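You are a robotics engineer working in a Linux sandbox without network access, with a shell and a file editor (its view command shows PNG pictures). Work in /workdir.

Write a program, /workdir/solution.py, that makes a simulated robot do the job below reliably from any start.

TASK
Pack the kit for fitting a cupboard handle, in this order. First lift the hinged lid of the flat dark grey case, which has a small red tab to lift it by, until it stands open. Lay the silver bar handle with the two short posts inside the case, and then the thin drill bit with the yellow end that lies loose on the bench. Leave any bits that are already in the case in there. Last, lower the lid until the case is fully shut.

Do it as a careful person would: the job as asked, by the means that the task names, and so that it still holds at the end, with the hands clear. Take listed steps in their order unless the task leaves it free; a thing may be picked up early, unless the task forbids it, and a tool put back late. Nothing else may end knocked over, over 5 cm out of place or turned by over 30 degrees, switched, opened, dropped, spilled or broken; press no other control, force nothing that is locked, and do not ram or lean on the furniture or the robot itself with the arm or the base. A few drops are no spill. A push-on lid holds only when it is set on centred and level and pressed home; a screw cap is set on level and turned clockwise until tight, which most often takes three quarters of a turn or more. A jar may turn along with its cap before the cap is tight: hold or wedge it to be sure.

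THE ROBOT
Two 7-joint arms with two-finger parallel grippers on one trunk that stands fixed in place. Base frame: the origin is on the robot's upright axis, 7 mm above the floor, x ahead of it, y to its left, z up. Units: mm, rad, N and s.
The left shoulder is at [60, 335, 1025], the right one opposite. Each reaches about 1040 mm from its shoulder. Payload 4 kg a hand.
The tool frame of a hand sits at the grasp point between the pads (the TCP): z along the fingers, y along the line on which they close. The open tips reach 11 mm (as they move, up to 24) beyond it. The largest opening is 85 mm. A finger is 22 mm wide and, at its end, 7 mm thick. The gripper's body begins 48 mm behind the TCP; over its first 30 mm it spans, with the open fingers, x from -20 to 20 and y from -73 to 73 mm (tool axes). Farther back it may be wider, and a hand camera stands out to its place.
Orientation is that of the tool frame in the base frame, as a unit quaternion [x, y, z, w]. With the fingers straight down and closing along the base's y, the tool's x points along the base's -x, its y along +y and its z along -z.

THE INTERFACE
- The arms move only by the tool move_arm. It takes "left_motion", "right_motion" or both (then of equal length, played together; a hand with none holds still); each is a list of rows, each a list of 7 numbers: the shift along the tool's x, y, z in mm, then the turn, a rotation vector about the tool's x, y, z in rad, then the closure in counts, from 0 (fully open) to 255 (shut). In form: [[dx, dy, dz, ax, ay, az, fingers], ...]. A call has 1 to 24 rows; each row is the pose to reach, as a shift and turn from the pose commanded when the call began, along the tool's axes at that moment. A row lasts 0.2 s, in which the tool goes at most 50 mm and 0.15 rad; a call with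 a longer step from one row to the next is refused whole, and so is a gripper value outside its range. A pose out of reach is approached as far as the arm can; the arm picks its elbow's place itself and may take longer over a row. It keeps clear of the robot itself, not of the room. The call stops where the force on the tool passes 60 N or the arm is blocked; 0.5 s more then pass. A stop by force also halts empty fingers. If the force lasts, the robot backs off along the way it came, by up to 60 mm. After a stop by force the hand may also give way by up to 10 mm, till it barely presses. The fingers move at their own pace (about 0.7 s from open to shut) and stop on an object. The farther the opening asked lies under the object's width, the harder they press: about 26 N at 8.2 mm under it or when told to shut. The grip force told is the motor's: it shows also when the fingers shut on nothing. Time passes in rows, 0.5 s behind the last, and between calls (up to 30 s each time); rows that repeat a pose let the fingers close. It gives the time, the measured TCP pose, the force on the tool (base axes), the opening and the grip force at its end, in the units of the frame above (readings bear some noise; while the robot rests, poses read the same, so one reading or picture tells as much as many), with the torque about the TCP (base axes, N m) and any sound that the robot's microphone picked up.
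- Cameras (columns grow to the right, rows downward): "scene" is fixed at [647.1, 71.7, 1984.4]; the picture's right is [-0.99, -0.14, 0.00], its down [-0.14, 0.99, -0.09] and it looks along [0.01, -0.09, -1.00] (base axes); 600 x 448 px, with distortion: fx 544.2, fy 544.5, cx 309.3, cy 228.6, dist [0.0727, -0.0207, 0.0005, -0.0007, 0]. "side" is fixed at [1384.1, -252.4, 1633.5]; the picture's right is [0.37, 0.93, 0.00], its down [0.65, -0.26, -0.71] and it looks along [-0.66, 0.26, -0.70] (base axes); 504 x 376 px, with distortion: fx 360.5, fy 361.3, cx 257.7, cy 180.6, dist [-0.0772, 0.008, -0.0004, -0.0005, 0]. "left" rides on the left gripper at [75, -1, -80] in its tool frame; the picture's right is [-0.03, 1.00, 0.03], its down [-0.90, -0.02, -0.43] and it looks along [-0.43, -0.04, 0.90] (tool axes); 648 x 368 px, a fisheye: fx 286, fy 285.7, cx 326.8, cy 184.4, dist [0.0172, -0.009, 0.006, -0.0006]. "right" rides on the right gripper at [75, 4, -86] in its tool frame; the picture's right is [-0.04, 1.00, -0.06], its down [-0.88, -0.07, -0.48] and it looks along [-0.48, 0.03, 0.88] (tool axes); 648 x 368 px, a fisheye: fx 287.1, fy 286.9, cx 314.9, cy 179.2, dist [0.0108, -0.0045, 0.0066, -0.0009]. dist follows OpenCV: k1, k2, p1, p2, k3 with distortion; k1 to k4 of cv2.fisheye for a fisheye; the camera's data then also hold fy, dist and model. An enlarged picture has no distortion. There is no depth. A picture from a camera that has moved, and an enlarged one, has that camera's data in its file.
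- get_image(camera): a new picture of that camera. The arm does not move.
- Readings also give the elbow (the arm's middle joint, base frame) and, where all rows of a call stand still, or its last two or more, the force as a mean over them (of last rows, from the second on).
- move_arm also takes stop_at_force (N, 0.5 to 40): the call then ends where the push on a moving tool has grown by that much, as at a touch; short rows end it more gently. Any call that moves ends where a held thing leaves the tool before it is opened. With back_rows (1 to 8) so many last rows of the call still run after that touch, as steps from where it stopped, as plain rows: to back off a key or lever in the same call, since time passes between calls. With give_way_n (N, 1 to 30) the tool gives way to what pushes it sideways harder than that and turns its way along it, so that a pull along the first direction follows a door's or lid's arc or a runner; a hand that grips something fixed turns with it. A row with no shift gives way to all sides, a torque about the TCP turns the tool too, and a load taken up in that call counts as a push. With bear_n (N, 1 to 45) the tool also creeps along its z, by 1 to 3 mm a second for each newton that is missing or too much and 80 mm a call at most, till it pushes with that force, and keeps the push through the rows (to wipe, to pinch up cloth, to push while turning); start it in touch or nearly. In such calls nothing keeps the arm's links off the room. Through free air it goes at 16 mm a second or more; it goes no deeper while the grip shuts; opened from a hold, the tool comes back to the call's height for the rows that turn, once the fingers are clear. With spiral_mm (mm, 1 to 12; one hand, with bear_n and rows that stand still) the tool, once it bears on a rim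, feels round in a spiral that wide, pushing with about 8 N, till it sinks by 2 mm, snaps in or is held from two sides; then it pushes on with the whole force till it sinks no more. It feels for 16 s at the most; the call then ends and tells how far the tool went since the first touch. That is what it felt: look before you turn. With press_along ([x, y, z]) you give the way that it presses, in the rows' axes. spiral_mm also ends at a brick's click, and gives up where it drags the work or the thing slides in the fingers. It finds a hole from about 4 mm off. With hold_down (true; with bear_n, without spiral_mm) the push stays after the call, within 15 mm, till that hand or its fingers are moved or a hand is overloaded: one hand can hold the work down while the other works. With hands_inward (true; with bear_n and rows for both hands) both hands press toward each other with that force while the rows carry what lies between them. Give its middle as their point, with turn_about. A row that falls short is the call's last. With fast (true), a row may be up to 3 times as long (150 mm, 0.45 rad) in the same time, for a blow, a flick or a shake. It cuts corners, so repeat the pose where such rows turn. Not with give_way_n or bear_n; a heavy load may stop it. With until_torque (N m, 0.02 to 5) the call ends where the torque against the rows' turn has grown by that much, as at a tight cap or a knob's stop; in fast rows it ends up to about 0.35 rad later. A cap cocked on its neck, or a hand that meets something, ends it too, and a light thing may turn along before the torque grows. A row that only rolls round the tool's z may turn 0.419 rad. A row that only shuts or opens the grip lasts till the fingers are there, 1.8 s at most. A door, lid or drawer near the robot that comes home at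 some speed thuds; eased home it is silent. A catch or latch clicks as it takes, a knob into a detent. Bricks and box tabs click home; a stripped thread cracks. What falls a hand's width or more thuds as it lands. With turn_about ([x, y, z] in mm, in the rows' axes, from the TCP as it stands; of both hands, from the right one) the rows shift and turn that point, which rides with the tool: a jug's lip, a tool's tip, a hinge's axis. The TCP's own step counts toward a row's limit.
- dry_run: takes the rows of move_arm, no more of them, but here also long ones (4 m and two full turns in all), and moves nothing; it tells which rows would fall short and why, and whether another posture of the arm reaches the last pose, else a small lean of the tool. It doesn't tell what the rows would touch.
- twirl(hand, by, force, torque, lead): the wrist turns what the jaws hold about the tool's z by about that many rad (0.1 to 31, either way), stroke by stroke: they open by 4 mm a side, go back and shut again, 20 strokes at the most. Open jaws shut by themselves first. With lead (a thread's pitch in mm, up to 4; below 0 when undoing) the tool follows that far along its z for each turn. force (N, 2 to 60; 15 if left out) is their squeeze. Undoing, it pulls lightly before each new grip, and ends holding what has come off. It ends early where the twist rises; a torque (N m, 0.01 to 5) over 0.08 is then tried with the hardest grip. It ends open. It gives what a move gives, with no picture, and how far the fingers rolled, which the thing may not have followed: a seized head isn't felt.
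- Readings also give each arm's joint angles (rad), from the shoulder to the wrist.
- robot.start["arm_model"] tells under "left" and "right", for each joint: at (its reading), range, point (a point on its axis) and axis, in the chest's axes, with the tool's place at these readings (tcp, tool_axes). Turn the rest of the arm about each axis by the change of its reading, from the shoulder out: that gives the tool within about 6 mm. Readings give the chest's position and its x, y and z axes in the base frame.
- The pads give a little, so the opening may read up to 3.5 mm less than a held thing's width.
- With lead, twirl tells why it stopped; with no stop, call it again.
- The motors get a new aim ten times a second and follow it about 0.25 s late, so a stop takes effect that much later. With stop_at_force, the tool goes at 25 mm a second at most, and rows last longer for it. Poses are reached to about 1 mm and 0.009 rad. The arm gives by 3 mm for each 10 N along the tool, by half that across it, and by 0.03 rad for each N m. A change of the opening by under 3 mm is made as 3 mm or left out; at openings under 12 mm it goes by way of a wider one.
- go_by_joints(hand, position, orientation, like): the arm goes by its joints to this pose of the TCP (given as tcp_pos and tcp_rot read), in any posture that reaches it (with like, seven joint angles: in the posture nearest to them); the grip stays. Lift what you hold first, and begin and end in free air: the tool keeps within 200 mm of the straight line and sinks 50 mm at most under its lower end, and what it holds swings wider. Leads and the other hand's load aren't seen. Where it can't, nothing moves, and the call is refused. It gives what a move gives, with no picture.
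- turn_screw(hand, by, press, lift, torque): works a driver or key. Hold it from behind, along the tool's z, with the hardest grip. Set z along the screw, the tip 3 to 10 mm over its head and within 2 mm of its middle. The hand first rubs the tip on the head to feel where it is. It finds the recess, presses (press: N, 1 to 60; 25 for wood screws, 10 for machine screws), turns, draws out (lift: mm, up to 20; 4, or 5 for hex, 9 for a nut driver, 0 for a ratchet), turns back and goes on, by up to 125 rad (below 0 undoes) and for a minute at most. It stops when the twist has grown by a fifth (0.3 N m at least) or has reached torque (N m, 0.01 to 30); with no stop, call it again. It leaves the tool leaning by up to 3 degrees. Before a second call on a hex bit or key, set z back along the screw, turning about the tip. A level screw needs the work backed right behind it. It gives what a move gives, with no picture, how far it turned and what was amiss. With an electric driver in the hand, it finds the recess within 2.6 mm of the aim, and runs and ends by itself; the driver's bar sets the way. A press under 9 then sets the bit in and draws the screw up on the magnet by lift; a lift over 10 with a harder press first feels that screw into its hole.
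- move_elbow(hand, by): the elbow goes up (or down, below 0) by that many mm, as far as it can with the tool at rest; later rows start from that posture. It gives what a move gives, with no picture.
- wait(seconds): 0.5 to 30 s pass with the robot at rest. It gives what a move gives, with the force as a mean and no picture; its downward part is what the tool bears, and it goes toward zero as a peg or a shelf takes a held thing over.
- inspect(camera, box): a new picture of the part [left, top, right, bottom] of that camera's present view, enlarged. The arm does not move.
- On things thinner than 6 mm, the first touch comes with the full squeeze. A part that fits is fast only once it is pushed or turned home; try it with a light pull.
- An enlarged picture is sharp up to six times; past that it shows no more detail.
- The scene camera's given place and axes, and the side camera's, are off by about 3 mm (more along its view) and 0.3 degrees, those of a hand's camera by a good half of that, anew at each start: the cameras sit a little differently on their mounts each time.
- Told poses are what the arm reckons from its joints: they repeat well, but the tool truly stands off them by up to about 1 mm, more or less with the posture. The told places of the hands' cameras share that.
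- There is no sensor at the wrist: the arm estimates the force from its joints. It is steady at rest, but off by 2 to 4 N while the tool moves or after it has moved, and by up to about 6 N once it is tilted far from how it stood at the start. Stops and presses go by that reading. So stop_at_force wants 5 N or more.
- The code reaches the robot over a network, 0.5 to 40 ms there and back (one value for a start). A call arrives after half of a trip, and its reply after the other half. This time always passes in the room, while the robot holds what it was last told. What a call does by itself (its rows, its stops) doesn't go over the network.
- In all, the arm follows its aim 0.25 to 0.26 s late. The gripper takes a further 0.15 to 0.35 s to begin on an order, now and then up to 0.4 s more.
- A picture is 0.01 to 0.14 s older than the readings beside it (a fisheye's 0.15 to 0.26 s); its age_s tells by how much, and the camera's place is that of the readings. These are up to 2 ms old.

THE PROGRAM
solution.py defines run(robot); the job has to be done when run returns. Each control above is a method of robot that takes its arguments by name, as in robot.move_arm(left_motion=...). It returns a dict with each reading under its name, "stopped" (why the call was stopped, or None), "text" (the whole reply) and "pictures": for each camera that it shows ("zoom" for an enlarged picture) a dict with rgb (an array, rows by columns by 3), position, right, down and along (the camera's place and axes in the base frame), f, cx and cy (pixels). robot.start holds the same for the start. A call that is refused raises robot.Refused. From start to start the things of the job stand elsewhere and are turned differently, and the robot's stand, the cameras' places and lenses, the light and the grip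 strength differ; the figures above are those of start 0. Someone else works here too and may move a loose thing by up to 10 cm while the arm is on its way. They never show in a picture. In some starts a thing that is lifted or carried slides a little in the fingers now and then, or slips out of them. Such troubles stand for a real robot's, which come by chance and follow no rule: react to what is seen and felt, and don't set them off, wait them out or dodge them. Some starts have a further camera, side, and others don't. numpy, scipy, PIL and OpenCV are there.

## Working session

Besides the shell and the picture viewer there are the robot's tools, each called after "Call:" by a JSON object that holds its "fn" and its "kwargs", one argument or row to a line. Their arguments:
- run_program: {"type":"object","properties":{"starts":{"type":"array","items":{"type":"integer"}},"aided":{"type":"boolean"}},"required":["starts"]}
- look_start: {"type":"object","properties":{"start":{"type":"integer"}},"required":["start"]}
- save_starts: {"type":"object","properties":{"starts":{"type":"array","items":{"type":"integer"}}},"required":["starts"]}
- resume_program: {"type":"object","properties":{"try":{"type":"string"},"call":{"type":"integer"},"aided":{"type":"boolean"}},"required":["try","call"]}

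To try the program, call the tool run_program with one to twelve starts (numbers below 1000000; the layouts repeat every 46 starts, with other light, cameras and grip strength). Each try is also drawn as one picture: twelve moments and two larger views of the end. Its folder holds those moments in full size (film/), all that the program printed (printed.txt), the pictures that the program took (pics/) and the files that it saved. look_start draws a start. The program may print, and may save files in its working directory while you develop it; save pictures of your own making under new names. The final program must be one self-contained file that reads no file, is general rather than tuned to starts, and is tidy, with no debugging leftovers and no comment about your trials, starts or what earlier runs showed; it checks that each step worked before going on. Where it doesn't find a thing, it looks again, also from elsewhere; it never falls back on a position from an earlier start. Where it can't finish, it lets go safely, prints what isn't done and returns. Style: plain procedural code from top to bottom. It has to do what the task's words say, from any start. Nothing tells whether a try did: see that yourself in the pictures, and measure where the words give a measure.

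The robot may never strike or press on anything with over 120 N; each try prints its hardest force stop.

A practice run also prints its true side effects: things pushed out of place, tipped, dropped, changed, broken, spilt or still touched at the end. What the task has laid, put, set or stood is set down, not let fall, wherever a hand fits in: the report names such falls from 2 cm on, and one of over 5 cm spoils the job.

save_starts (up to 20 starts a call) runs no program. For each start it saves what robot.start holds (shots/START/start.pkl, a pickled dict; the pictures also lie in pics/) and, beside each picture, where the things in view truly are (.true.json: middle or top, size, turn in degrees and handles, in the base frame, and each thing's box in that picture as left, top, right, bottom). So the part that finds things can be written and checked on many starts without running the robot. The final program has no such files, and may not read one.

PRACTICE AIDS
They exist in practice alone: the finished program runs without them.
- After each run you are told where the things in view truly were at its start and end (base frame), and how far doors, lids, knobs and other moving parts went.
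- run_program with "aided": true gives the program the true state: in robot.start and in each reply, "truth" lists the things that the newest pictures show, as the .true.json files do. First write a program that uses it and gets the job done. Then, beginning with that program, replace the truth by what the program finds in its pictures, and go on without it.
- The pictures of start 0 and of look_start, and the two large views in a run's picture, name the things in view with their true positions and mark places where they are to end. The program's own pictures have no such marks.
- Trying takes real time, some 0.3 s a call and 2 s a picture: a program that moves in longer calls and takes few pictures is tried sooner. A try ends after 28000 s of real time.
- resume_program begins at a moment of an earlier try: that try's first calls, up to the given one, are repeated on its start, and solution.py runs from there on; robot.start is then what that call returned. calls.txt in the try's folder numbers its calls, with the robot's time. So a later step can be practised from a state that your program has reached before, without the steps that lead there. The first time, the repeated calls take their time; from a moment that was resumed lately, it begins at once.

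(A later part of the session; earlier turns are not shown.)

```bash
cd /workdir; sed -n 560,1000p solution.py
```

```text
def swung(grasp, lid_angle, last_pitch):
    """The grasp on the tab at another angle of the lid.

    The tab pivots between the pads only until the lid is steep; after that their friction would drag the case along.
    """
    pivot = LID_OPEN + last_pitch - np.arctan2(-grasp[..., 0, 2], -grasp[..., 2, 2])
    turn = spin(1, pivot * np.minimum(lid_angle / LID_STEEP, 1) - lid_angle)
    return tool_pose(turn @ grasp[..., :3, :3], lid_point(PINCH, lid_angle) + apply(turn, grasp[..., :3, 3] - PINCH))


def brace_grasp(bearing):
    """Shut fingertips against the front wall, under the tab."""
    rotation = spin(2, bearing) @ spin(1, np.radians(180 + 62))
    top_corner = apply(rotation, [FINGER_HALF_WIDTH, 0, tip_reach(0)])
    aside = np.sin(bearing)[..., None]
    return tool_pose(rotation, [CASE_FRONT, 0, 26] - top_corner + abs(aside) * [7, 0, 0] - aside * [0, 10, 0])


def approach_ease(job, hand, tool):
    return np.minimum(ease(job, hand, tool), ease(job, hand, drawn_back(tool, STANDOFF)))


def way_ease(job, hand, tools):
    """The least ease along ways of tool poses; below 0 where a joint would have to pass through its end."""
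    jumps = abs(np.diff(posture_for(hand, tools), axis=-2)).max((-1, -2), initial=0)
    return np.where(jumps < 1, ease(job, hand, tools).min(-1), -1)


def strain(room):
    """A cost that grows as the room to a limit shrinks, and is endless beyond it."""
    return np.where(room > 0, 4 * np.maximum(0.25 - room, 0), np.inf)


def lid_options(job, hand, cases):
    """For each pose of the case: the ways to pinch the tab and to brace the wall, and what each costs."""
    angles = np.radians(combinations([-5, -15, -25, -35, -45], [-15, 0, 15], [0, 180]))
    bearings = np.radians(np.arange(-30, 31, 10))
    pinches, braces = tab_grasp(*angles.T), brace_grasp(bearings)
    pinch_cost = strain(approach_ease(job, hand, tool_at(cases[:, None], pinches)))
    lift = spare_lift(hand, tool_at(cases[:, None], pinches))
    pinch_cost += 8 * (angles[:, 0] + 0.4)**2 + 4 * abs(angles[:, 1]) + (job["catch force"] / np.maximum(lift, 1))**4
    pinch_cost[ease(job, hand, tool_at(cases[:, None], swung(pinches, LID_OPEN, LAST_PITCHES[0]))) < 0] = np.inf
    brace_cost = 2 * abs(bearings)
    for back in (0, 50):
        tool = tool_at(cases[:, None], shifted(braces, [back, 0, 0]))
        clear = bench_gap(job, hand_balls(tool, 0)) > 2
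        brace_cost = brace_cost + strain(np.where(clear, ease(job, OTHER[hand], tool), -1)) / 2
    return pinches, pinch_cost, braces, brace_cost


def plan_lid(job, case):
    """Which hand lifts the tab and how, while the other holds the case down against its catch."""
    plans = []
    lid_angles = np.linspace(0, LID_OPEN, 11)
    for hand in HANDS:
        pinches, pinch_cost, braces, brace_cost = lid_options(job, hand, case[None])
        if np.isinf(brace_cost).all():
            continue
        helper = arm_balls(OTHER[hand], posture_for(OTHER[hand], tool_at(case, braces)), 0)
        for i in np.flatnonzero(np.isfinite(pinch_cost[0])):
            apart = ball_gap(arm_balls(hand, posture_for(hand, tool_at(case, pinches[i])), TAB_WIDTH), helper)
            pair_cost = brace_cost[0] + strain((apart - 6) / 100)
            arcs = tool_at(case, swung(pinches[i], lid_angles, LAST_PITCHES[:, None]))
            room = np.minimum(way_ease(job, hand, arcs), ease(job, hand, drawn_back(arcs[:, -1], 45)))
            clear = case_gap(hand_balls(arcs, TAB_WIDTH), case, lid_angles).min(1) > 3
            arc_cost = strain(np.where(clear, room, -1)) + 10 * (LAST_PITCHES - LAST_PITCHES[-1])**2
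            plans.append({"cost": pinch_cost[0, i] + pair_cost.min() + arc_cost.min(), "hand": hand,
                          "pinch": pinches[i], "brace": braces[pair_cost.argmin()],
                          "last pitch": LAST_PITCHES[arc_cost.argmin()]})
    return cheapest(plans)


def cheapest(plans):
    return min((p for p in plans if p and np.isfinite(p["cost"])), key=lambda p: p["cost"], default=None)


def pick_options(job, hand, name):
    """The grasps with which this hand reaches a slim thing that lies along its own x, and what each costs."""
    pose = job["kit"][name]
    pitch, skew, flip = np.radians(combinations(np.arange(-50, 51, 10), [-8, 0, 8], [0, 180])).T
    rotation = spin(0, skew) @ spin(1, np.pi + pitch) @ spin(2, flip)
    tips = np.column_stack([-7 * np.clip(2 * pitch, -1, 1), 0 * pitch,
                            FINGER_HALF_WIDTH * abs(np.sin(pitch)) + 14 * abs(np.sin(skew))])
    grasps = tool_pose(rotation, grip_point(job["case"], name, pose) + tips - tip_reach(0) * rotation[..., 2])
    tools = tool_at(pose, grasps)
    room = np.minimum(approach_ease(job, hand, tools), ease(job, hand, shifted(tools, CARRY_HEIGHT * UP)))
    balls = hand_balls(grasps, 40)
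    cost = strain(np.where((balls[..., 2] - balls[..., 3]).min(1) > 12, room, -1)) + pitch**2 + 5 * abs(skew)
    return grasps[np.isfinite(cost)], cost[np.isfinite(cost)]


def packing_cost(job, cases):
    """For each pose of the case, how hard it is to bring the loose things into it."""
    total = np.zeros(len(cases))
    for name, pose in job["kit"].items():
        best = np.full(len(cases), np.inf)
        for hand in HANDS:
            grasps, cost = pick_options(job, hand, name)
            if not len(grasps):
                continue
            free = case_gap(hand_balls(tool_at(pose, grasps), 45), cases[:, None], LID_OPEN) > 15
            for x, y, degrees in LIKELY_SPOTS[name]:
                inside = tool_at(np.array([x, y, CASE_FLOOR, np.radians(degrees)]), grasps)
                fits = case_gap(hand_balls(inside, 20), np.zeros(4), LID_OPEN) > -8
                room = ease(job, hand, shifted(tool_at(cases[:, None], inside), CARRY_HEIGHT * UP)) - 0.05
                best = np.minimum(best, (cost + strain(np.where(free & fits, room, -1))).min(1))
        behind_lid = to_own(cases, pose[:3])[:, 0] < -CASE_FRONT
        total += np.minimum(best, DRAWING_COST) + 2 * behind_lid
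    return total


def standing_room(job, cases):
    """How far (mm) the case keeps from the things on the bench and from its edge, which only the ends may overhang."""
    spots = combinations(np.linspace(-CASE_FRONT, CASE_FRONT, 6), np.linspace(-CASE_END, CASE_END, 9), [0])
    spots = np.vstack([spots, combinations([CASE_FRONT + 25], [-35, 0, 35], [0])])
    to_things = read_map(np.minimum(job["to clutter"], job["to kit"]), to_base(cases[..., None, :], spots))
    to_edge = read_map(job["to edge"], to_base(cases[..., None, :], spots.clip(-CASE_FRONT - 15, CASE_FRONT + 15)))
    return np.minimum(to_things, to_edge).min(-1)


def tightness(room):
    """The cost of coming nearer to other things than is comfortable."""
    return 0.4 * np.maximum(GOOD_ROOM - room, 0)


def ways_between(start, goal, reach):
    """Ways of two straight legs, turning either way round, the shortest first; and their lengths."""
    detours = np.random.default_rng(0).uniform([-reach, -reach, 0, -0.5], [reach, reach, 0, 0.5], (50, 4))
    detours[0] = 0
    turn = wrap(goal[3] - start[3])
    ways = []
    for whole in (turn, turn - np.copysign(2 * np.pi, turn)):
        end = np.r_[goal[:3], start[3] + whole]
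        middles = (start + end) / 2 + detours * [1, 1, 1, whole]
        ways.append(np.concatenate([np.linspace(start, middles, 12, False), np.linspace(middles, end, 13)]))
    ways = np.concatenate(ways, 1).swapaxes(0, 1)
    lengths = np.linalg.norm(np.diff(ways, axis=1) * [1, 1, 1, 150], axis=-1).sum(1)
    return ways[np.argsort(lengths)], np.sort(lengths)


def plan_slide(job, way):
    """One grasp on the tab that holds while the shut case slides through these poses."""
    pitch, skew, flip = np.radians(combinations(np.arange(-40, 21, 10), [-15, -8, 0, 8, 15], [0, 180])).T
    grasps = tab_grasp(pitch, skew, flip)
    tools = tool_at(way, grasps[:, None])
    clear = case_gap(hand_balls(grasps, 70), np.zeros(4), 0.0) > 0
    plans = []
    for hand in HANDS:
        room = np.minimum(way_ease(job, hand, tools), approach_ease(job, hand, tools[:, [0, -1]]).min(1))
        cost = strain(np.where(clear, room, -1)) + 2 * (pitch + 0.15)**2 + 5 * abs(skew)
        plans.append({"cost": cost.min(), "hand": hand, "pinch": grasps[cost.argmin()], "way": way})
    return cheapest(plans)


def plan_way(job, start, goal):
    """A way for the case that touches nothing, with a grasp that lasts along it."""
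    ways, lengths = ways_between(start, goal, 120)
    at_ends = standing_room(job, np.array([start, goal]))[:, None]
    from_ends = np.linalg.norm((ways[:, None] - ways[:, [0, -1], None]) * [1, 1, 1, 150], axis=-1)
    wanted, room = np.minimum((at_ends + 0.1 * from_ends).min(1), GOOD_ROOM), standing_room(job, ways)
    short = np.maximum(wanted - room, 0).max(1)
    costs = np.where((room < wanted / 4).any(1), np.inf, lengths / 200 + 0.15 * short + 0.5 * np.maximum(short - 10, 0))
    for i in np.argsort(costs)[:4]:
        plan = np.isfinite(costs[i]) and plan_slide(job, ways[i])
        if plan:
            return {**plan, "cost": plan["cost"] + costs[i]}
    return None


def work_places(job):
    """Poses of the case on the free bench at which both hands can work on it, the best first."""
    here = job["case"]
    turns = np.radians(np.arange(-180, 180, 12))
    cases = here + combinations(np.arange(-480, 481, 24), np.arange(-600, 601, 24), [0], turns)
    tabs = to_base(cases, PINCH)
    cases = cases[np.all([np.linalg.norm(tabs - SHOULDER[hand], axis=1) < 1000 for hand in HANDS], 0)]
    cases = cases[read_map(job["to edge"], cases) > CASE_FRONT]
    cases = np.vstack([here, cases[standing_room(job, cases) > LEAST_ROOM]])
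    costs = []
    for hand in HANDS:
        _, pinch_cost, _, brace_cost = lid_options(job, hand, cases)
        costs.append(pinch_cost.min(1) + brace_cost.min(1))
    cost = np.min(costs, 0)
    cases, cost = cases[np.isfinite(cost)], cost[np.isfinite(cost)]
    travel = np.linalg.norm((cases - here) * [1, 1, 1, 150], axis=1)
    packing = packing_cost(job, cases) + (travel > 0) * tightness(standing_room(job, cases))
    bound = cost + packing + travel / 200 + (travel > 0)
    return [(cases[i], packing[i], bound[i]) for i in np.argsort(bound)]


def plan_work_place(job):
    """Where to work on the case, and how to slide it there unless it can stay."""
    best = None
    for case, packing, bound in work_places(job)[:150]:
        if best and best["cost"] < bound + 0.3:
            break
        lid = plan_lid(job, case)
        move = lid and ({"cost": -1} if (case == job["case"]).all() else plan_way(job, job["case"], case))
        if move:
            best = cheapest([best, {**move, "cost": move["cost"] + 1 + lid["cost"] + packing}])
    return best


def plan_press(job, points):
    """Shut fingertips on each of these points in turn, leaning no more than the reach needs."""
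    lean, flip = np.radians(combinations(np.arange(0, 51, 5), [0, 90, -90])).T
    plans = []
    for hand in HANDS:
        toward = SHOULDER[hand] - points[0]
        rotation = spin(2, np.arctan2(toward[1], toward[0])) @ spin(1, np.pi + lean) @ spin(2, flip)
        corner = np.column_stack([-FINGER_HALF_WIDTH * np.cos(flip), 7 * np.sin(flip), 0 * flip]) * (lean > 0)[:, None]
        tools = tool_pose(rotation, points[:, None] - apply(rotation, corner + [0, 0, tip_reach(0)]))
        room = np.minimum(approach_ease(job, hand, tools), ease(job, hand, shifted(tools, 40 * UP))).min(0)
        clear = arm_gap(job, hand, tools, 0).min(0) > (6 if job["lid"] else 0)
        cost = strain(np.where(clear, room, -1)) + lean + abs(flip)
        plans.append({"cost": cost.min(), "hand": hand, "tools": tools[:, cost.argmin()]})
    return cheapest(plans)


def plan_topple(job, pose):
    """Fingertips that draw the top of an upturned handle's post across its bar, away from the walls of the case."""
    top = POSTS[0][1][1] + 4
    strokes = [to_base(pose, np.linspace([x, y / 8, top], [x, y, top], 6)) for x in (-63, 63) for y in (-38, 38)]
    room = [abs(off_case(job["case"], stroke) + 4) for stroke in strokes]
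    plans = [(plan_press(job, stroke), gap) for stroke, gap in zip(strokes, room) if gap.min() > 12]
    return cheapest([{**plan, "cost": plan["cost"] + 20 / gap.min()} for plan, gap in plans if plan])


def plan_view(job, point, distance, along, hands=HANDS):
    """A tool pose from which the hand's camera looks down on a point, its wide side along this yaw."""
    lean, roll = np.radians(combinations(np.arange(0, 61, 10), np.arange(-150, 151, 30))).T
    plans = []
    for hand in hands:
        toward = SHOULDER[hand] - point
        rotation = spin(2, np.arctan2(toward[1], toward[0])) @ spin(1, np.pi + lean) @ spin(2, roll)
        tools = tool_pose(rotation, point - apply(rotation, [10, 0, distance]))
        sight = apply(rotation, unit(np.array([-65, 0, distance + 80])))
        clear = arm_gap(job, hand, tools, 85) > 25
        askew = abs(rotation[..., 1] @ [-np.sin(along), np.cos(along), 0])
        cost = strain(np.where(clear, ease(job, hand, tools), -1)) + 3 * np.arccos(-sight[:, 2]) + askew
        plans.append({"cost": cost.min() + (hand not in job["out"]), "hand": hand, "tool": tools[cost.argmin()]})
    return cheapest(plans)


def spots_in_case(job, name):
    """Places for a thing in the case's frame, a few for each yaw, and how much it would meet the contents there."""
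    body = footprint(name)
    beside = THINGS[name]["width"] / 2 + np.array([3, 7, 11])
    fingers = combinations([-12, 0, 12], np.r_[-beside, beside], [0])
    thin = ndimage.gaussian_filter(job["contents"], 1)
    thick = ndimage.gaussian_filter(ndimage.grey_opening(job["contents"], 7)**2, 2.5)
    spots, costs = [], []
    for yaw in np.radians(np.arange(0, 360, 15)):
        poses = combinations(np.arange(-3, 52, 3), np.arange(-100, 101, 4), [CASE_FLOOR], [yaw])
        cost = -0.004 * poses[:, 0]
        for part, thin_cost, thick_cost in ((body, 1, 10), (fingers, 2, 1)):
            points = to_base(poses[:, None], part)[..., :2]
            cells = np.moveaxis((points + CASE_INSIDE) / FINE_CELL, -1, 0)
            on_thin, on_thick = (ndimage.map_coordinates(layer, cells, order=1) for layer in (thin, thick))
            to_wall = (CASE_INSIDE - abs(points)).min((1, 2))
            cost += 5 * on_thin.mean(1) + thin_cost * on_thin.max(1) + thick_cost * on_thick.max(1)
            cost += strain((to_wall - 3.5) / 30)
        for zone in (poses[:, 1] < -40, abs(poses[:, 1]) <= 40, poses[:, 1] > 40):
            for row in (poses[:, 0] < 43, poses[:, 0] > 43):
                best = np.where(zone & row, cost, np.inf)
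                if np.isfinite(best.min()):
                    spots.append(poses[best.argmin()])
                    costs.append(best.min())
    good = np.array(costs) < min(costs) + 2.5
    return np.array(spots)[good], np.array(costs)[good]


def plan_carry(job, name, hand, grasp, goal, detour, rise):
    """A way that keeps over the free bench and clear of the lid, this much over the lowest one that clears the rim."""
    lifted = np.array([job["kit"][name], goal])
    lifted[:, 2] = job["case"][2] + CARRY_HEIGHT
    ways, lengths = ways_between(*lifted, detour)
    ways[:, 1:-1, 2] += rise
    tools = tool_at(ways, grasp)
    load = to_base(ways[:, :, None], footprint(name)[::3] + 8 * UP)
    load = np.concatenate([load, np.full(load.shape[:-1] + (1,), 8.0)], -1)
    arm = arm_balls(hand, posture_for(hand, tools), 20)
    gap = np.minimum(case_gap(arm, job["case"], job["lid"]), 2.5 * case_gap(load, job["case"], job["lid"]))
    room = np.where(gap.min(1) > 0, way_ease(job, hand, tools) + 0.05, -1)
    hazard = np.maximum(110 - read_map(job["to edge"], ways), 0) + np.maximum(50 - read_map(job["to clutter"], ways), 0)
    cost = lengths / 500 + rise / 20 + strain(room) + (np.maximum(30 - gap, 0)**2 / 60 + hazard / 10).mean(1)
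    return {"cost": cost.min(), "hand": hand, "grasp": grasp, "way": ways[cost.argmin()]}


def plan_transfer(job, name, aside=None):
    """Which hand takes a thing, how, and where it lays it: in the case, or else at this place on the bench."""
    pose, case = job["kit"][name], job["case"]
    spots, spot_cost = spots_in_case(job, name)
    goals = np.column_stack([to_base(case, spots[:, :3]), case[3] + spots[:, 3]])
    if aside is not None:
        goals, spot_cost = aside + np.outer([0, np.pi], [0, 0, 0, 1]), np.array([0, 2])
    options = []
    for hand in HANDS:
        for grasp, grasp_cost in zip(*pick_options(job, hand, name)):
            tool = tool_at(pose, grasp)
            if arm_gap(job, hand, np.array([tool, drawn_back(tool, STANDOFF)]), 35).min() < -6:
                continue
            tools = tool_at(goals, grasp)
            gap = arm_gap(job, hand, tools, 20)
            room = np.minimum(approach_ease(job, hand, tools), ease(job, hand, shifted(tools, CARRY_HEIGHT * UP)))
            costs = grasp_cost + spot_cost + strain(room) + strain((gap + 8) / 60)
            options += [(costs[i], hand, grasp, i) for i in np.flatnonzero(np.isfinite(costs))]
    best = None
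    for detour, rise in ((200, 0), (400, 0), (200, 190)):
        for cost, hand, grasp, i in sorted(options, key=lambda option: option[0])[:60]:
            if best and best["cost"] < cost + detour / 130 + rise / 20:
                break
            plan = plan_carry(job, name, hand, grasp, goals[i], detour, rise)
            best = cheapest([best, {**plan, "cost": cost + plan["cost"]}])
    return best


def plan_draw(job, name):
    """Where fingertips can draw a far thing over free bench, by its middle or a nearer part, for a hand to take."""
    pose = job["case"] if name == "case" else job["kit"][name]
    length, heading = combinations(np.arange(40, 301, 20), np.radians(np.arange(0, 360, 15))).T
    goals = pose + np.column_stack([np.cos(heading), np.sin(heading), 0 * length, 0 * length]) * length[:, None]
    ways = np.linspace(pose, goals, 12, axis=1)
    if name == "case":
        room = standing_room(job, ways)
    else:
        points = to_base(ways[:, :, None], footprint(name))
        room = np.min([read_map(job["to clutter"], points), read_map(job["to edge"], points),
                       read_map(kit_distance(job, but=name), points), off_case(job["case"], points) - 20], 0).min(-1)
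    plans = []
    for i in np.flatnonzero((room.min(1) >= min(room[0, 0] - 5, LEAST_ROOM)) & (room[:, -1] > LEAST_ROOM)):
        if name == "case":
            later = plan_slide(job, goals[i:i + 1])
            later = later["cost"] if later else np.inf
            spots = [30 * unit(goals[i, :3] - pose[:3]) + CASE_TOP * UP]
        else:
            later = packing_cost({**job, "kit": {name: goals[i]}}, job["case"][None])[0]
            later += (later >= DRAWING_COST) * np.hypot(*goals[i, :2]) / 100
            middle = 3 * unit(pose[:3] - goals[i, :3]) + THINGS[name]["width"] * UP
            spots = middle + np.outer([0, -1, 1], apply(spin(2, pose[3]), [THINGS[name]["grip range"], 0, 0]))
        presses = (plan_press(job, ways[i, :, :3] + spot) for spot in spots)
        press = np.isfinite(later) and next(filter(None, presses), None)
        if press:
            cost = press["cost"] + 2 * later + length[i] / 150 + tightness(room[i, -1]) + tightness(room[i].min()) / 2
            plans.append({**press, "cost": cost, "goal": goals[i]})
    return cheapest(plans)


# ---------------------------------------------------------------- moving

def call(job, control, **arguments):
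    """Use a control of the robot, keep its readings and listen for the catch."""
    reply = getattr(job["robot"], control)(**arguments)
    job["reading"].update(reply)
    job["latched"] |= "click" in reply["text"]
    return reply


def photo(job, camera):
    return call(job, "get_image", camera=camera)["pictures"][camera]


def close_up(job, camera, point, reach):
    """An enlarged picture from a fixed camera of what lies round a point."""
    picture = job["fixed cameras"][camera]
    corners = project(picture, point + combinations([-reach, reach], [-reach, reach], [0]))
    box = np.clip([corners.min(0), corners.max(0)], 0, picture["rgb"].shape[1::-1])
    if (box[1] - box[0]).min() < 20:
        return photo(job, camera)
    return call(job, "inspect", camera=camera, box=box.ravel().astype(int).tolist())["pictures"]["zoom"]


def reading(job, hand, name):
    return np.array(job["reading"][f"{hand}_{name}"], float)


def tool_now(job, hand):
    return tool_pose(Rotation.from_quat(reading(job, hand, "tcp_rot")).as_matrix(), reading(job, hand, "tcp_pos"))


def posture_now(job, hand):
    return JOINT_SIGNS[hand] * reading(job, hand, "joint angles")


def motion_row(job, hand, start, tool):
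    change = np.linalg.inv(start) @ tool
    closure = round(3 * (85 - job["opening"][hand]))
    return np.r_[change[:3, 3], Rotation.from_matrix(change[:3, :3]).as_rotvec(), closure].tolist()


def move(job, hand, tools, step=25.0, **options):
    """Move in straight lines through these tool poses; False if the robot stopped or fell short on the way."""
    path = [tool_now(job, hand)]
    for tool in tools:
        last = path[-1]
        shift, turn = tool[:3, 3] - last[:3, 3], Rotation.from_matrix(last[:3, :3].T @ tool[:3, :3]).as_rotvec()
        count = int(max(np.linalg.norm(shift), 220 * np.linalg.norm(turn)) / step) + 1
        path += [tool_pose(last[:3, :3] @ Rotation.from_rotvec(turn * t).as_matrix(), last[:3, 3] + shift * t)
                 for t in np.linspace(0, 1, count + 1)[1:]]
    for first in range(1, len(path), 24):
        stage = path[first:first + 24]
        rows = [motion_row(job, hand, path[first - 1], tool) for tool in stage]
        if "bear_n" in options:
            options["press_along"] = (-UP @ path[first - 1][:3, :3]).tolist()
        stopped = call(job, "move_arm", **{f"{hand}_motion": rows}, **options)["stopped"]
        if stopped or tool_distance(tool_now(job, hand), stage[-1]) > 25:
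            return False
    return True


def nudge(job, shifts, count=1):
    """Shift the aims of one hand or both, together."""
    motions = {}
    for hand, shift in shifts.items():
        tool = tool_now(job, hand)
        motions[f"{hand}_motion"] = [motion_row(job, hand, tool, shifted(tool, shift * t))
                                     for t in np.linspace(0, 1, count + 1)[1:]]
    return not call(job, "move_arm", **motions)["stopped"]


def grip(job, hand, opening):
    """Ask for an opening; gives the one that the fingers reached."""
    if opening != job["opening"][hand]:
        job["opening"][hand] = opening
        nudge(job, {hand: np.zeros(3)})
    return reading(job, hand, "opening")


def swing_joints(job, hand, goal, splits=3):
    """Go to a posture by the joints, in shorter stages where the robot refuses a long one."""
    tool = arm_places(hand, goal)[2]
    try:
        return not call(job, "go_by_joints", hand=hand, position=tool[:3, 3].tolist(),
                        orientation=Rotation.from_matrix(tool[:3, :3]).as_quat().tolist(),
                        like=(JOINT_SIGNS[hand] * goal).tolist())["stopped"]
    except job["robot"].Refused:
        if not splits:
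            return move(job, hand, [tool])
    middle = (posture_now(job, hand) + goal) / 2
    return swing_joints(job, hand, middle, splits - 1) and swing_joints(job, hand, goal, splits - 1)
```

```bash
cd /workdir; sed -n 1000,1340p solution.py
```

```text
def fly(job, hand, goal):
    """Take an empty hand through free air to a posture, raising the arm as far as that needs."""
    start = posture_now(job, hand)
    other = arm_balls(OTHER[hand], posture_now(job, OTHER[hand]), 60)
    opening = job["opening"][hand]
    routes = []
    for first, last in combinations([0, 0.15, 0.35, 0.6], [0, 0.15, 0.35, 0.6]):
        raised = [q - by * np.eye(7)[1] for q, by in ((start, first), (goal, last)) if by and q[1] - by > -0.3]
        stops = [start, *raised, goal]
        path = np.vstack([np.linspace(a, b, 25) for a, b in zip(stops, stops[1:])])
        tools = arm_places(hand, path)[2]
        tips = np.stack([tools @ [0, s * (opening / 2 + 5), 10, 1] for s in (-1, 1)], 1) * [1, 1, 1, 16]
        balls = np.concatenate([arm_balls(hand, path, opening), tips], 1)
        gap = np.min([case_gap(balls, job["case"], job["lid"]), bench_gap(job, balls), ball_gap(balls, other)], 0)
        from_ends = np.linalg.norm(tools[:, None, :3, 3] - tools[[0, -1], :3, 3], axis=-1)
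        wanted = np.minimum((gap[[0, -1]] - 5 + 0.1 * from_ends).min(1), 40)
        routes.append({"cost": max((wanted - gap).max(), 0) + 3 * len(raised) + 5 * (first + last), "stops": stops[1:]})
    return all(swing_joints(job, hand, stop) for stop in cheapest(routes)["stops"])


def park(job, hand):
    """Fold an arm up beside its shoulder, clear of the work."""
    if hand in job["out"]:
        go = fly if "to clutter" in job else swing_joints
        go(job, hand, rest_posture(job, hand))
        job["out"].discard(hand)


def reach_out(job, hand, tool, opening, alone=True):
    if alone:
        park(job, OTHER[hand])
    job["out"].add(hand)
    arrived = fly(job, hand, posture_for(hand, tool))
    grip(job, hand, opening)
    return arrived


def touch_down(job, hand, tool, above, below):
    """Lower the tool onto something near this pose; gives how far over the pose it touched, or None."""
    if not move(job, hand, [shifted(tool, above * UP)], step=15):
        return None
    move(job, hand, [shifted(tool, -below * UP)], step=3, stop_at_force=7)
    return tool_now(job, hand)[2, 3] - tool[2, 3] if job["reading"]["stopped"] else None


def lower_load(job, hand):
    """Lower what a hand holds until it rests on whatever lies below."""
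    tool = tool_now(job, hand)
    move(job, hand, [shifted(tool, (job["case"][2] + 15 - tool[2, 3]) * UP)], step=3, stop_at_force=7)


# ---------------------------------------------------------------- looking for things

def best_match(found):
    return max(found, key=lambda entry: entry[0], default=(0.0, None))


def bearing_of(hand, point):
    return np.arctan2(point[1] - SHOULDER[hand][1], point[0] - SHOULDER[hand][0])


def widen_sector(job, hand, point):
    """Note that the room is free for this arm as far outward as this point."""
    job["sector"][hand] = max(job["sector"].get(hand, -np.pi), OUTWARD[hand] * bearing_of(hand, point))


def note_places(job):
    """Bring up to date what follows from the places of the things."""
    job["to kit"] = kit_distance(job)
    for hand in HANDS:
        for pose in (job["case"], *job["kit"].values()):
            widen_sector(job, hand, pose)


def look_for_case(job):
    """Look where the case stands and how far its lid is open, with one camera after the other."""
    heights, yaws, lids = np.arange(700, 1001, 50), np.radians(np.arange(0, 360, 5)), [0]
    if "case" in job:
        heights, yaws = job["case"][2:3], job["case"][3] + np.radians(np.arange(-75, 76, 5))
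        lids = [0] if job["latched"] else [0, 90, 99]
    for hand in HANDS:
        park(job, hand)
    for camera in (*job["fixed cameras"], *HANDS):
        picture = photo(job, camera)
        found = [entry for lid in np.radians(lids) for entry in search_case(picture, heights, yaws, lid)]
        if found:
            _, job["case"], job["lid"] = best_match(found)
            return True
    return False


def check_case(job, hand):
    """Measure the shut case with this hand's camera; False if it isn't about where it was taken to be."""
    picture, before = photo(job, hand), job["case"]
    case = fit_case([picture], before, 0.0, (8, 4, 1.5))
    in_view = (case_match(picture, case) > [0.1, 0.4]).all()
    if in_view:
        job["case"] = case
    else:
        look_for_case(job)
    note_places(job)
    return in_view and pose_distance(case, before) < 25


def see_lid(job, picture):
    """Measure the raised lid's angle in this picture, or else from afar; False unless it is seen standing."""
    angle = measure_lid(picture, job["case"])
    if case_match(picture, job["case"], angle)[1] < 0.6:
        return look_for_case(job) and job["lid"] > 0
    job["lid"] = angle
    return True


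def sighting(job, picture, name, near, radius):
    """The best match and pose of a thing on the bench near a point; its last pose is favoured."""
    found = [(match + 0.15 * (name in job["kit"] and pose_distance(pose, job["kit"][name]) < 25), pose)
             for match, pose in match_thing(job, [picture], name, near, radius)
             if lies_outside(job["case"], name, pose)]
    return best_match(found)


def note_thing(job, name, match, pose):
    if match > LEAST_MATCH:
        job["kit"][name] = pose
        note_places(job)
    return match > LEAST_MATCH


def see_thing(job, hand, name):
    """Look for a thing round its last place with this hand's camera: as the hand stands, or else from farther off."""
    last, tool = job["kit"][name], tool_now(job, hand)
    if note_thing(job, name, *sighting(job, photo(job, hand), name, last, 130)):
        return True
    plan = plan_view(job, last[:3], 140, last[3], [hand])
    return (plan and reach_out(job, hand, plan["tool"], 85)
            and note_thing(job, name, *sighting(job, photo(job, hand), name, last, 130))
            and reach_out(job, hand, tool, 85))


def look_for_thing(job, name):
    """Look over the bench with the fixed cameras, and closer at whatever looks like the thing."""
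    for hand in HANDS:
        park(job, hand)
    for camera in job["fixed cameras"]:
        picture, found = photo(job, camera), []
        for _, guess in match_thing(job, [picture], name, job["case"], 700):
            if len(found) < 5 and best_match(found)[0] < 0.72 and lies_outside(job["case"], name, guess):
                found.append(sighting(job, close_up(job, camera, guess[:3], 130), name, guess, 40))
        if note_thing(job, name, *best_match(found)):
            return True
    return False


def clear_view(job, point):
    """An enlarged picture from above, with the arms out of the way."""
    for hand in HANDS:
        park(job, hand)
    return close_up(job, "scene", point, 200)


def search_bench(job, name):
    """Look for a thing with a hand's camera, from place to place."""
    for point in job["case"][:3] + combinations([0, -200, 200], [0, -250, 250, -500, 500], [0]):
        plan = read_map(job["to edge"], point) > 0 and plan_view(job, point, 220, np.pi / 2)
        if plan and reach_out(job, plan["hand"], plan["tool"], 85):
            if note_thing(job, name, *sighting(job, photo(job, plan["hand"]), name, point, 250)):
                return True
    return False


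def survey(job):
    """Find the case, the free part of the bench and the two things to pack."""
    hand_views = [job["reading"]["pictures"][hand] for hand in HANDS]
    for hand in HANDS:
        job["rest"][hand] = bearing_of(hand, reading(job, hand, "tcp_pos"))
        widen_sector(job, hand, reading(job, hand, "tcp_pos"))
    if not look_for_case(job):
        return False
    pictures = [photo(job, camera) for camera in job["fixed cameras"]] + hand_views
    job["case"] = fit_case(pictures, job["case"], 0.0, (10, 5, 2.5), free_height=True)
    top, bare = bare_bench(pictures, job["case"])
    bench = map_points(job["case"][2])[top]
    for hand in HANDS:
        widen_sector(job, hand, bench[np.linalg.norm(bench - SHOULDER[hand], axis=1).argmin()])
    job["to edge"] = ndimage.distance_transform_edt(ndimage.binary_dilation(top, iterations=5)) * CELL
    job["to clutter"] = ndimage.distance_transform_edt(~top | bare) * CELL
    note_places(job)
    if not all(look_for_thing(job, name) or search_bench(job, name) for name in KIT):
        return False
    job["to clutter"] = ndimage.distance_transform_edt(~top | bare | (job["to kit"] < 30)) * CELL
    for hand in HANDS:
        job["rest"][hand] = np.median([0, job["rest"][hand], OUTWARD[hand] * job["sector"][hand]])
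    return True


def look_into_case(job):
    """Look down into the open case and note where it stands and what it holds; False if it isn't found open."""
    for _ in range(3):
        plan = plan_view(job, job["case"][:3], 170, job["case"][3] + np.pi / 2)
        if plan and reach_out(job, plan["hand"], plan["tool"], 85):
            picture = photo(job, plan["hand"])
            case = fit_case([picture], job["case"], LID_OPEN, (10, 5, 1.5))
            if case_match(picture, case, LID_OPEN)[0] > 0.45:
                job["case"], job["contents"] = case, case_contents(picture, case)
                return True
        if not (look_for_case(job) and job["lid"]):
            break
    return False


def feel_height(job):
    """Touch the lid, which tells the height of the bench."""
    for _ in range(3):
        plan = plan_press(job, to_base(job["case"], [[0, 0, CASE_TOP]]))
        if not plan:
            return False
        hand, tool = plan["hand"], plan["tools"][0]
        if not reach_out(job, hand, drawn_back(tool, STANDOFF), 0):
            continue
        over = touch_down(job, hand, tool, 20, 20)
        move(job, hand, [drawn_back(tool, STANDOFF)])
        if over is not None:
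            for pose in (job["case"], *job["kit"].values()):
                pose[2] += over
            return True
        grip(job, hand, 85)
        check_case(job, hand)
    return False


# ---------------------------------------------------------------- moving the case

def let_go(job, hand, back=STANDOFF):
    grip(job, hand, min(reading(job, hand, "opening") + 18, 85))
    move(job, hand, [drawn_back(tool_now(job, hand), back)], step=15)


def pinch_tab(job, hand, tool, outward, clearance):
    """Put the fingers down beside the tab, draw them up against the lid's edge and shut them."""
    grip(job, hand, 62)
    beside, against = (shifted(tool, by * outward) for by in (clearance, -3))
    move(job, hand, [drawn_back(beside, 28)])
    arrived = move(job, hand, [drawn_back(beside, -3), drawn_back(against, -3), tool], step=4, stop_at_force=12)
    if arrived and abs(grip(job, hand, 0) - TAB_WIDTH) < 7:
        return True
    grip(job, hand, 62)
    let_go(job, hand)
    return False


def take_shut_tab(job, hand, pinch):
    """Take the tab of the shut case, which gives way a little and so comes to stand square to the fingers."""
    if not (reach_out(job, hand, drawn_back(tool_at(job["case"], pinch), STANDOFF), 85) and check_case(job, hand)):
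        return False
    job.setdefault("home", job["case"].copy())
    front = apply(spin(2, job["case"][3]), [1, 0, 0])
    job["case"][:3] -= 2 * front
    return pinch_tab(job, hand, tool_at(job["case"], pinch), front, 7)


def slide_case(job, plan):
    """Slide the shut case over the bench by its tab."""
    hand, way = plan["hand"], plan["way"]
    if not take_shut_tab(job, hand, plan["pinch"]):
        return False
    error = job["case"] - way[0]
    way = way + np.outer(np.linspace(1, 0, len(way)), np.r_[error[:3], wrap(error[3])])
    way[:, 2] = job["case"][2]
    arrived = move(job, hand, tool_at(way, plan["pinch"]), step=12)
    held = tool_now(job, hand) @ np.linalg.inv(plan["pinch"])
    job["case"] = np.r_[held[:2, 3], way[0, 2], np.arctan2(held[1, 0], held[0, 0])]
    let_go(job, hand)
    return arrived


def draw_along(job, plan, above=12):
    """Feel for a thing with the shut fingertips from this far above it, and draw it over the bench."""
    hand, tools = plan["hand"], plan["tools"]
    if not reach_out(job, hand, drawn_back(tools[0], STANDOFF), 0):
        return False
    over = touch_down(job, hand, tools[0], above, 14)
    if over is not None:
        move(job, hand, [tool_now(job, hand), *shifted(tools[1:], over * UP)], step=8, bear_n=12)
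    tool = tool_now(job, hand)
    move(job, hand, [shifted(tool, 20 * UP), drawn_back(tool, STANDOFF + 10)], step=15)
    grip(job, hand, 85)
    return over is not None


def bring_case_near(job):
    """Slide the case to where both hands can work on it, unless they can as it stands; gives the plan for the lid."""
    for _ in range(6):
        plan = plan_work_place(job)
        if plan:
            job["stops"].append(job["case"].copy())
            lifting = ("way" not in plan or slide_case(job, plan)) and plan_lid(job, job["case"])
            if lifting:
                return lifting
            continue
        plan = plan_draw(job, "case")
        if not plan:
            return None
        job.setdefault("home", job["case"].copy())
        if draw_along(job, plan):
            job["case"] = plan["goal"]
        check_case(job, plan["hand"])
    return None


def case_is_home(job):
    off = job["case"] - job["home"]
    return np.linalg.norm(off[:2]) < 18 and abs(wrap(off[3])) < np.radians(15)


def put_case_back(job):
    """Return the shut case to where it stood: by its tab as far as that reaches, then with the fingertips."""
    if job["lid"]:
        return case_is_home(job)
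    for _ in range(6):
        hand = next(iter(job["out"]), None)
        if hand:
            grip(job, hand, 85)
            check_case(job, hand)
        if case_is_home(job):
            return True
        case, home = job["case"], job["home"]
        goals = [goal for goal in (home, *job["stops"]) if pose_distance(goal, home) < pose_distance(case, home) - 20]
        plan = next(filter(None, (plan_way(job, case, goal) for goal in goals)), None)
        if plan:
            slide_case(job, plan)
            continue
        ahead = unit(home[:3] - case[:3])
        plan = cheapest([plan_press(job, np.linspace(case[:3], home[:3] + 8 * ahead, 12) + by * ahead + CASE_TOP * UP)
                         for by in (15, 25)])
        if not plan:
            return False
        if draw_along(job, plan):
            job["case"] = np.r_[home[:3], case[3]]
    return False
```

```bash
cd /workdir; sed -n 1340,1665p solution.py
```

```text
    return False


# ---------------------------------------------------------------- the lid

def release_catch(job, hand):
    """Lift the pinched tab while the other hand's fingertips hold the front wall down by friction.

    The aims keep near to the springy hands, which would otherwise jump and tip the case as the catch gives.
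    """
    helper = OTHER[hand]
    front = apply(spin(2, job["case"][3]), [1, 0, 0])
    rest = {h: (reading(job, h, "tcp_pos"), reading(job, h, "force")) for h in HANDS}
    aims = {h: np.zeros(3) for h in HANDS}
    least_push = np.clip(0.7 * reading(job, hand, "finger_force"), 15, 18)
    released = False
    for step in range(40):
        moved = {h: reading(job, h, "tcp_pos") - rest[h][0] for h in HANDS}
        lift = (rest[hand][1] - reading(job, hand, "force"))[2]
        push = (reading(job, helper, "force") - rest[helper][1]) @ front
        released = moved[hand][2] > 13 and lift < 6 and push > 10
        if released or moved[hand][2] > 26 or lift > 45 or (aims[hand] - moved[hand])[2] > 14 + lift / 2:
            break
        pull = np.clip(0.5 * (np.clip(9 + lift, least_push, 45) - push), -2, 5)
        shifts = {hand: 0.9 * pull * front + (2.5 if push > 11 else 0) * UP,
                  helper: np.clip(-0.8 * (moved[helper] + 5 * front), -6, 6) - 0.4 * pull * front}
        for h in HANDS:
            lead = aims[h] + shifts[h] - moved[h]
            shifts[h] -= lead - lead / max(np.linalg.norm(lead) / max(step, 22), 1)
        if not nudge(job, shifts):
            return False
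        aims = {h: aims[h] + shifts[h] for h in HANDS}
    job["latched"] = not released
    nudge(job, {hand: 18 * released * UP - aims[hand], helper: -aims[helper]}, 6)
    return released


def lid_arc(job, angles):
    plan = job["lifting"]
    return tool_at(job["case"], swung(plan["pinch"], angles, plan["last pitch"]))


def unlatch_lid(job):
    """Undo the catch with the other hand's help, once the tab is pinched."""
    plan = job["lifting"]
    hand, helper = plan["hand"], OTHER[plan["hand"]]
    near, far = (tool_at(job["case"], shifted(plan["brace"], [by, 0, 0])) for by in (5, 50))
    nudge(job, {hand: 5 * UP})
    released = False
    if reach_out(job, helper, shifted(far, 40 * UP), 0, alone=False):
        braced = move(job, helper, [far], step=15) and move(job, helper, [near], step=5, stop_at_force=12)
        released = braced and release_catch(job, hand)
        move(job, helper, [far, shifted(far, 40 * UP)], step=12)
    park(job, helper)
    return released


def swing_lid(job, first, last, pull=0):
    """Lead the pinched tab from one angle to another and let it go; False if it left the fingers on the way.

    A pull (mm) away from the hinge keeps the steep lid from shoving the light case along.
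    """
    hand = job["lifting"]["hand"]
    angles = np.linspace(first, last, int(abs(last - first) / 0.03) + 2)[1:]
    outward = apply(spin(2, job["case"][3]) @ spin(1, -angles), [1, 0, 0])
    tools = shifted(lid_arc(job, angles), pull * np.minimum(2 * angles, 1)[:, None] * outward)
    arrived = grip(job, hand, TAB_WIDTH - 5) > TAB_WIDTH - 4 and move(job, hand, tools)
    let_go(job, hand, 45)
    job["lid"] = LID_OPEN
    if not arrived:
        call(job, "wait", seconds=20)
    return arrived


def take_standing_tab(job, overreach):
    """Take the tab of the standing lid, with the fingers aimed this far (mm) past where they would meet its edge."""
    plan, tool = job["lifting"], lid_arc(job, job["lid"])
    if not reach_out(job, plan["hand"], drawn_back(tool, 45), 62):
        return False
    outward = apply(spin(2, job["case"][3]) @ spin(1, plan["last pitch"]), [1, 0, 0])
    return pinch_tab(job, plan["hand"], shifted(tool, -overreach * outward), outward, 14)


def raise_lid(job):
    """Swing the unlatched lid up until it leans back and stands by itself."""
    swing_lid(job, np.radians(6), LID_OPEN, pull=6)
    for least, overreach in zip(np.radians([94, 92, 88]), (4, 6, 8)):
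        picture = photo(job, job["lifting"]["hand"])
        if not see_lid(job, picture):
            return False
        if job["lid"] > least and look_into_case(job) and see_lid(job, picture) and job["lid"] > least:
            return True
        if job["lid"] and take_standing_tab(job, overreach):
            swing_lid(job, job["lid"], LID_OPEN)
    return see_lid(job, photo(job, job["lifting"]["hand"])) and look_into_case(job)


def open_lid(job):
    """Open the lid; where the catch holds twice, go on from a place at which the arm can lift harder."""
    for _ in range(4):
        plan = job["lifting"] = bring_case_near(job)
        if not plan:
            return False
        for _ in range(2):
            ajar = not (job["latched"] or press_lid(job, forces=()))
            if not take_shut_tab(job, plan["hand"], shifted(plan["pinch"], 7 * ajar * UP)):
                break
            if ajar or unlatch_lid(job):
                if raise_lid(job) or job["lid"] and look_into_case(job):
                    return True
                break
            let_go(job, plan["hand"])
        else:
            job["catch force"] *= 1.4
        if job["lid"]:
            return False
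    return False


def lower_lid(job):
    """Lead the standing lid down by its tab until it rests on its catch."""
    hand = job["lifting"]["hand"]
    for overreach in (4, 6, 8, 2):
        reach_out(job, hand, drawn_back(lid_arc(job, job["lid"]), 45), 62)
        if not see_lid(job, photo(job, hand)) and not job["lid"]:
            return True
        if not take_standing_tab(job, overreach):
            look_into_case(job)
        elif swing_lid(job, job["lid"], np.radians(2.5)):
            job["lid"] = 0.0
        if not job["lid"]:
            return True
    return False


def press_lid(job, forces=(20, 32, 45)):
    """Feel the lowered lid as near its front edge as the arms reach, and press with these forces until it is flush."""
    plans = (plan_press(job, to_base(job["case"], [[x, 0, CASE_TOP]])) for x in (CASE_FRONT - 18, 30, 0))
    plan = next(filter(None, plans), None)
    if not plan:
        return False
    hand, tool = plan["hand"], plan["tools"][0]
    if not reach_out(job, hand, drawn_back(tool, STANDOFF), 0):
        return False
    over = touch_down(job, hand, tool, 20, 14)
    for force in forces:
        if over is None or over < (3.5 if job["latched"] else 1.5):
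            break
        move(job, hand, [tool_now(job, hand)] * 6, bear_n=force)
        move(job, hand, [shifted(tool, 30 * UP)], step=10)
        over = touch_down(job, hand, tool, 14, 14)
    move(job, hand, [shifted(tool, 20 * UP), drawn_back(tool, STANDOFF + 20)], step=15)
    return over is not None and over < 3.5


def shut_lid(job):
    for _ in range(2):
        if (not job["lid"] or lower_lid(job)) and press_lid(job):
            return True
        if not look_for_case(job):
            break
    return False


# ---------------------------------------------------------------- packing

def take_thing(job, name, hand, tool):
    """Come down astride a thing and shut the fingers; False unless they then hold something of its width."""
    width = THINGS[name]["width"]
    grip(job, hand, width + 24)
    touch_down(job, hand, tool, 40, -1)
    return tool_distance(tool_now(job, hand), tool) < 9 and width - 5 < grip(job, hand, 0) < width + 8


def carry(job, name, plan):
    """Take a thing and set it down at the end of its way, or else where that is stopped; True if it came down there."""
    hand, width = plan["hand"], THINGS[name]["width"]
    tool, way = tool_at(job["kit"][name], plan["grasp"]), tool_at(plan["way"], plan["grasp"])
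    taken = take_thing(job, name, hand, tool)
    arrived = taken and move(job, hand, [shifted(tool, CARRY_HEIGHT * UP)], step=12) and move(job, hand, way[1:])
    if taken and reading(job, hand, "opening") > width - 5:
        lower_load(job, hand)
    sunk = way[-1, 2, 3] - tool_now(job, hand)[2, 3]
    laid = arrived and sunk > CARRY_HEIGHT - CASE_RIM + 8
    grip(job, hand, max(reading(job, hand, "opening"), width) + 8)
    left_at = tool_now(job, hand) @ np.linalg.inv(plan["grasp"])
    job["kit"][name] = np.r_[left_at[:2, 3], job["case"][2], np.arctan2(left_at[1, 0], left_at[0, 0])]
    move(job, hand, [drawn_back(tool_now(job, hand), STANDOFF)], step=12)
    grip(job, hand, 85)
    return laid


def right_fallen(job, name, view_before, aside):
    """Bring a fallen thing to lie flat and free; False if it is seen to stay otherwise.

    It is lifted aside from the rim and drawn away from a wall, and the handle is rolled over if only its bar shows.
    """
    case, body, earlier, tried = job["case"], THINGS[name]["body"], [view_before], np.inf
    camera_error = (case - fit_case(earlier, case, LID_OPEN, (8, 4, 1.5))) * [1, 1, 0, 0]
    for _ in range(6):
        last = job["kit"][name]
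        pictures = [clear_view(job, last[:3]), *earlier]
        whole_match, _ = best_match(match_thing(job, pictures, name, last, 120))
        body_match, pose = best_match(match_thing(job, pictures, name, last, 120, body))
        if body_match < LEAST_MATCH - 0.1:
            return True
        pose = job["kit"][name] = pose + camera_error
        raised = grip_point(case, name, pose)[2]
        if raised and np.linalg.norm(pose[:2] - tried) > 5:
            tried = pose[:2].copy()
            ray = view_before["position"] - pose[:3]
            pose[:2] += raised * ray[:2] / ray[2]
            plan = plan_transfer(job, name, aside)
            if plan and reach_out(job, plan["hand"], drawn_back(tool_at(pose, plan["grasp"]), STANDOFF), 85):
                earlier = [] if carry(job, name, plan) else earlier
        elif lies_outside(case, body, pose) and off_case(case, to_base(pose, footprint(body))).min() < 38:
            plan = plan_draw(job, name)
            if not plan:
                break
            if draw_along(job, plan, 45):
                job["kit"][name] = plan["goal"]
        else:
            plan = body_match > whole_match + 0.15 and plan_topple(job, pose)
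            if not (plan and draw_along(job, plan)):
                return True
    return False


def pack(job, name):
    """Bring a thing into the case, drawing it nearer first if need be."""
    held_before = ndimage.grey_dilation(job["contents"], 5)
    view_before = clear_view(job, job["case"][:3])
    confirmed = False
    for _ in range(12):
        expected = job["kit"][name]
        transfer = plan_transfer(job, name)
        plan = transfer or plan_draw(job, name)
        ready = False
        if plan:
            first = tool_at(expected, plan["grasp"]) if transfer else plan["tools"][0]
            ready = reach_out(job, plan["hand"], drawn_back(first, STANDOFF), 85)
        if not (ready and (see_thing(job, plan["hand"], name) or confirmed)):
            if confirmed or not (look_for_thing(job, name) or search_bench(job, name)):
                return False
            confirmed = pose_distance(job["kit"][name], expected) < 25
            continue
        confirmed = False
        if pose_distance(job["kit"][name], expected) > 25:
            continue
        if not transfer:
            plan["tools"] = shifted(plan["tools"], (job["kit"][name] - expected)[:3])
            if draw_along(job, plan):
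                job["kit"][name] = plan["goal"]
            continue
        laid = carry(job, name, plan)
        if not ((laid or right_fallen(job, name, view_before, expected)) and look_into_case(job)):
            return False
        shows = (job["contents"] - held_before > 0.5).sum() * FINE_CELL**2 > THINGS[name]["least area"]
        if not (laid and shows) and look_for_thing(job, name):
            continue
        if laid or shows:
            del job["kit"][name]
            note_places(job)
            return True
        if not search_bench(job, name):
            break
    return False


# ---------------------------------------------------------------- the job

def take_steps(job):
    """Take the steps in their order and give what isn't done; a second round may stand the case at a handier place."""
    if not (survey(job) and feel_height(job)):
        return ["nothing is packed, since the case, the handle or the bit wasn't found within reach"]
    for _ in range(2):
        if not open_lid(job):
            break
        packed = all(pack(job, name) for name in list(job["kit"]))
        if not shut_lid(job) or packed:
            break
    undone = [f"the {name} isn't in the case" for name in job["kit"]]
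    if "home" in job and not put_case_back(job):
        undone.append("the case isn't back at its place")
    if job["lid"] or not press_lid(job):
        undone.append("the lid isn't fully shut")
    return undone


def clear_hands(job):
    """Set down whatever a hand may still hold, and fold both arms away."""
    for hand in HANDS:
        if reading(job, hand, "opening") > job["opening"][hand] + 3:
            lower_load(job, hand)
            let_go(job, hand)
        park(job, hand)


def run(robot):
    pictures = robot.start["pictures"]
    job = {
        "robot": robot,
        "reading": dict(robot.start),
        "fixed cameras": {camera: pictures[camera] for camera in ("scene", "side") if camera in pictures},
        "opening": dict.fromkeys(HANDS, 85),  # what each gripper was last asked for
        "out": set(HANDS),                    # the arms that aren't folded away
        "rest": {},                           # the bearing of each arm when folded away
        "sector": {},                         # how far outward each arm may swing
        "kit": {},                            # the poses of the things that are still to be packed
        "stops": [],                          # the poses from which the case was slid on
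        "lid": 0.0,                           # the lid's angle
        "latched": True,
        "catch force": 22.0,                  # the lift that the arm at the tab should have to spare
    }
    try:
        undone = take_steps(job)
    except (robot.Refused, ValueError) as error:
        undone = [f"the kit isn't packed and shut, since the work broke off ({error})"]
    if undone:
        print(f"Not done: {'; '.join(undone)}.")
    else:
        print("The handle and the bit are in the case, and the lid is shut.")
    clear_hands(job)
```

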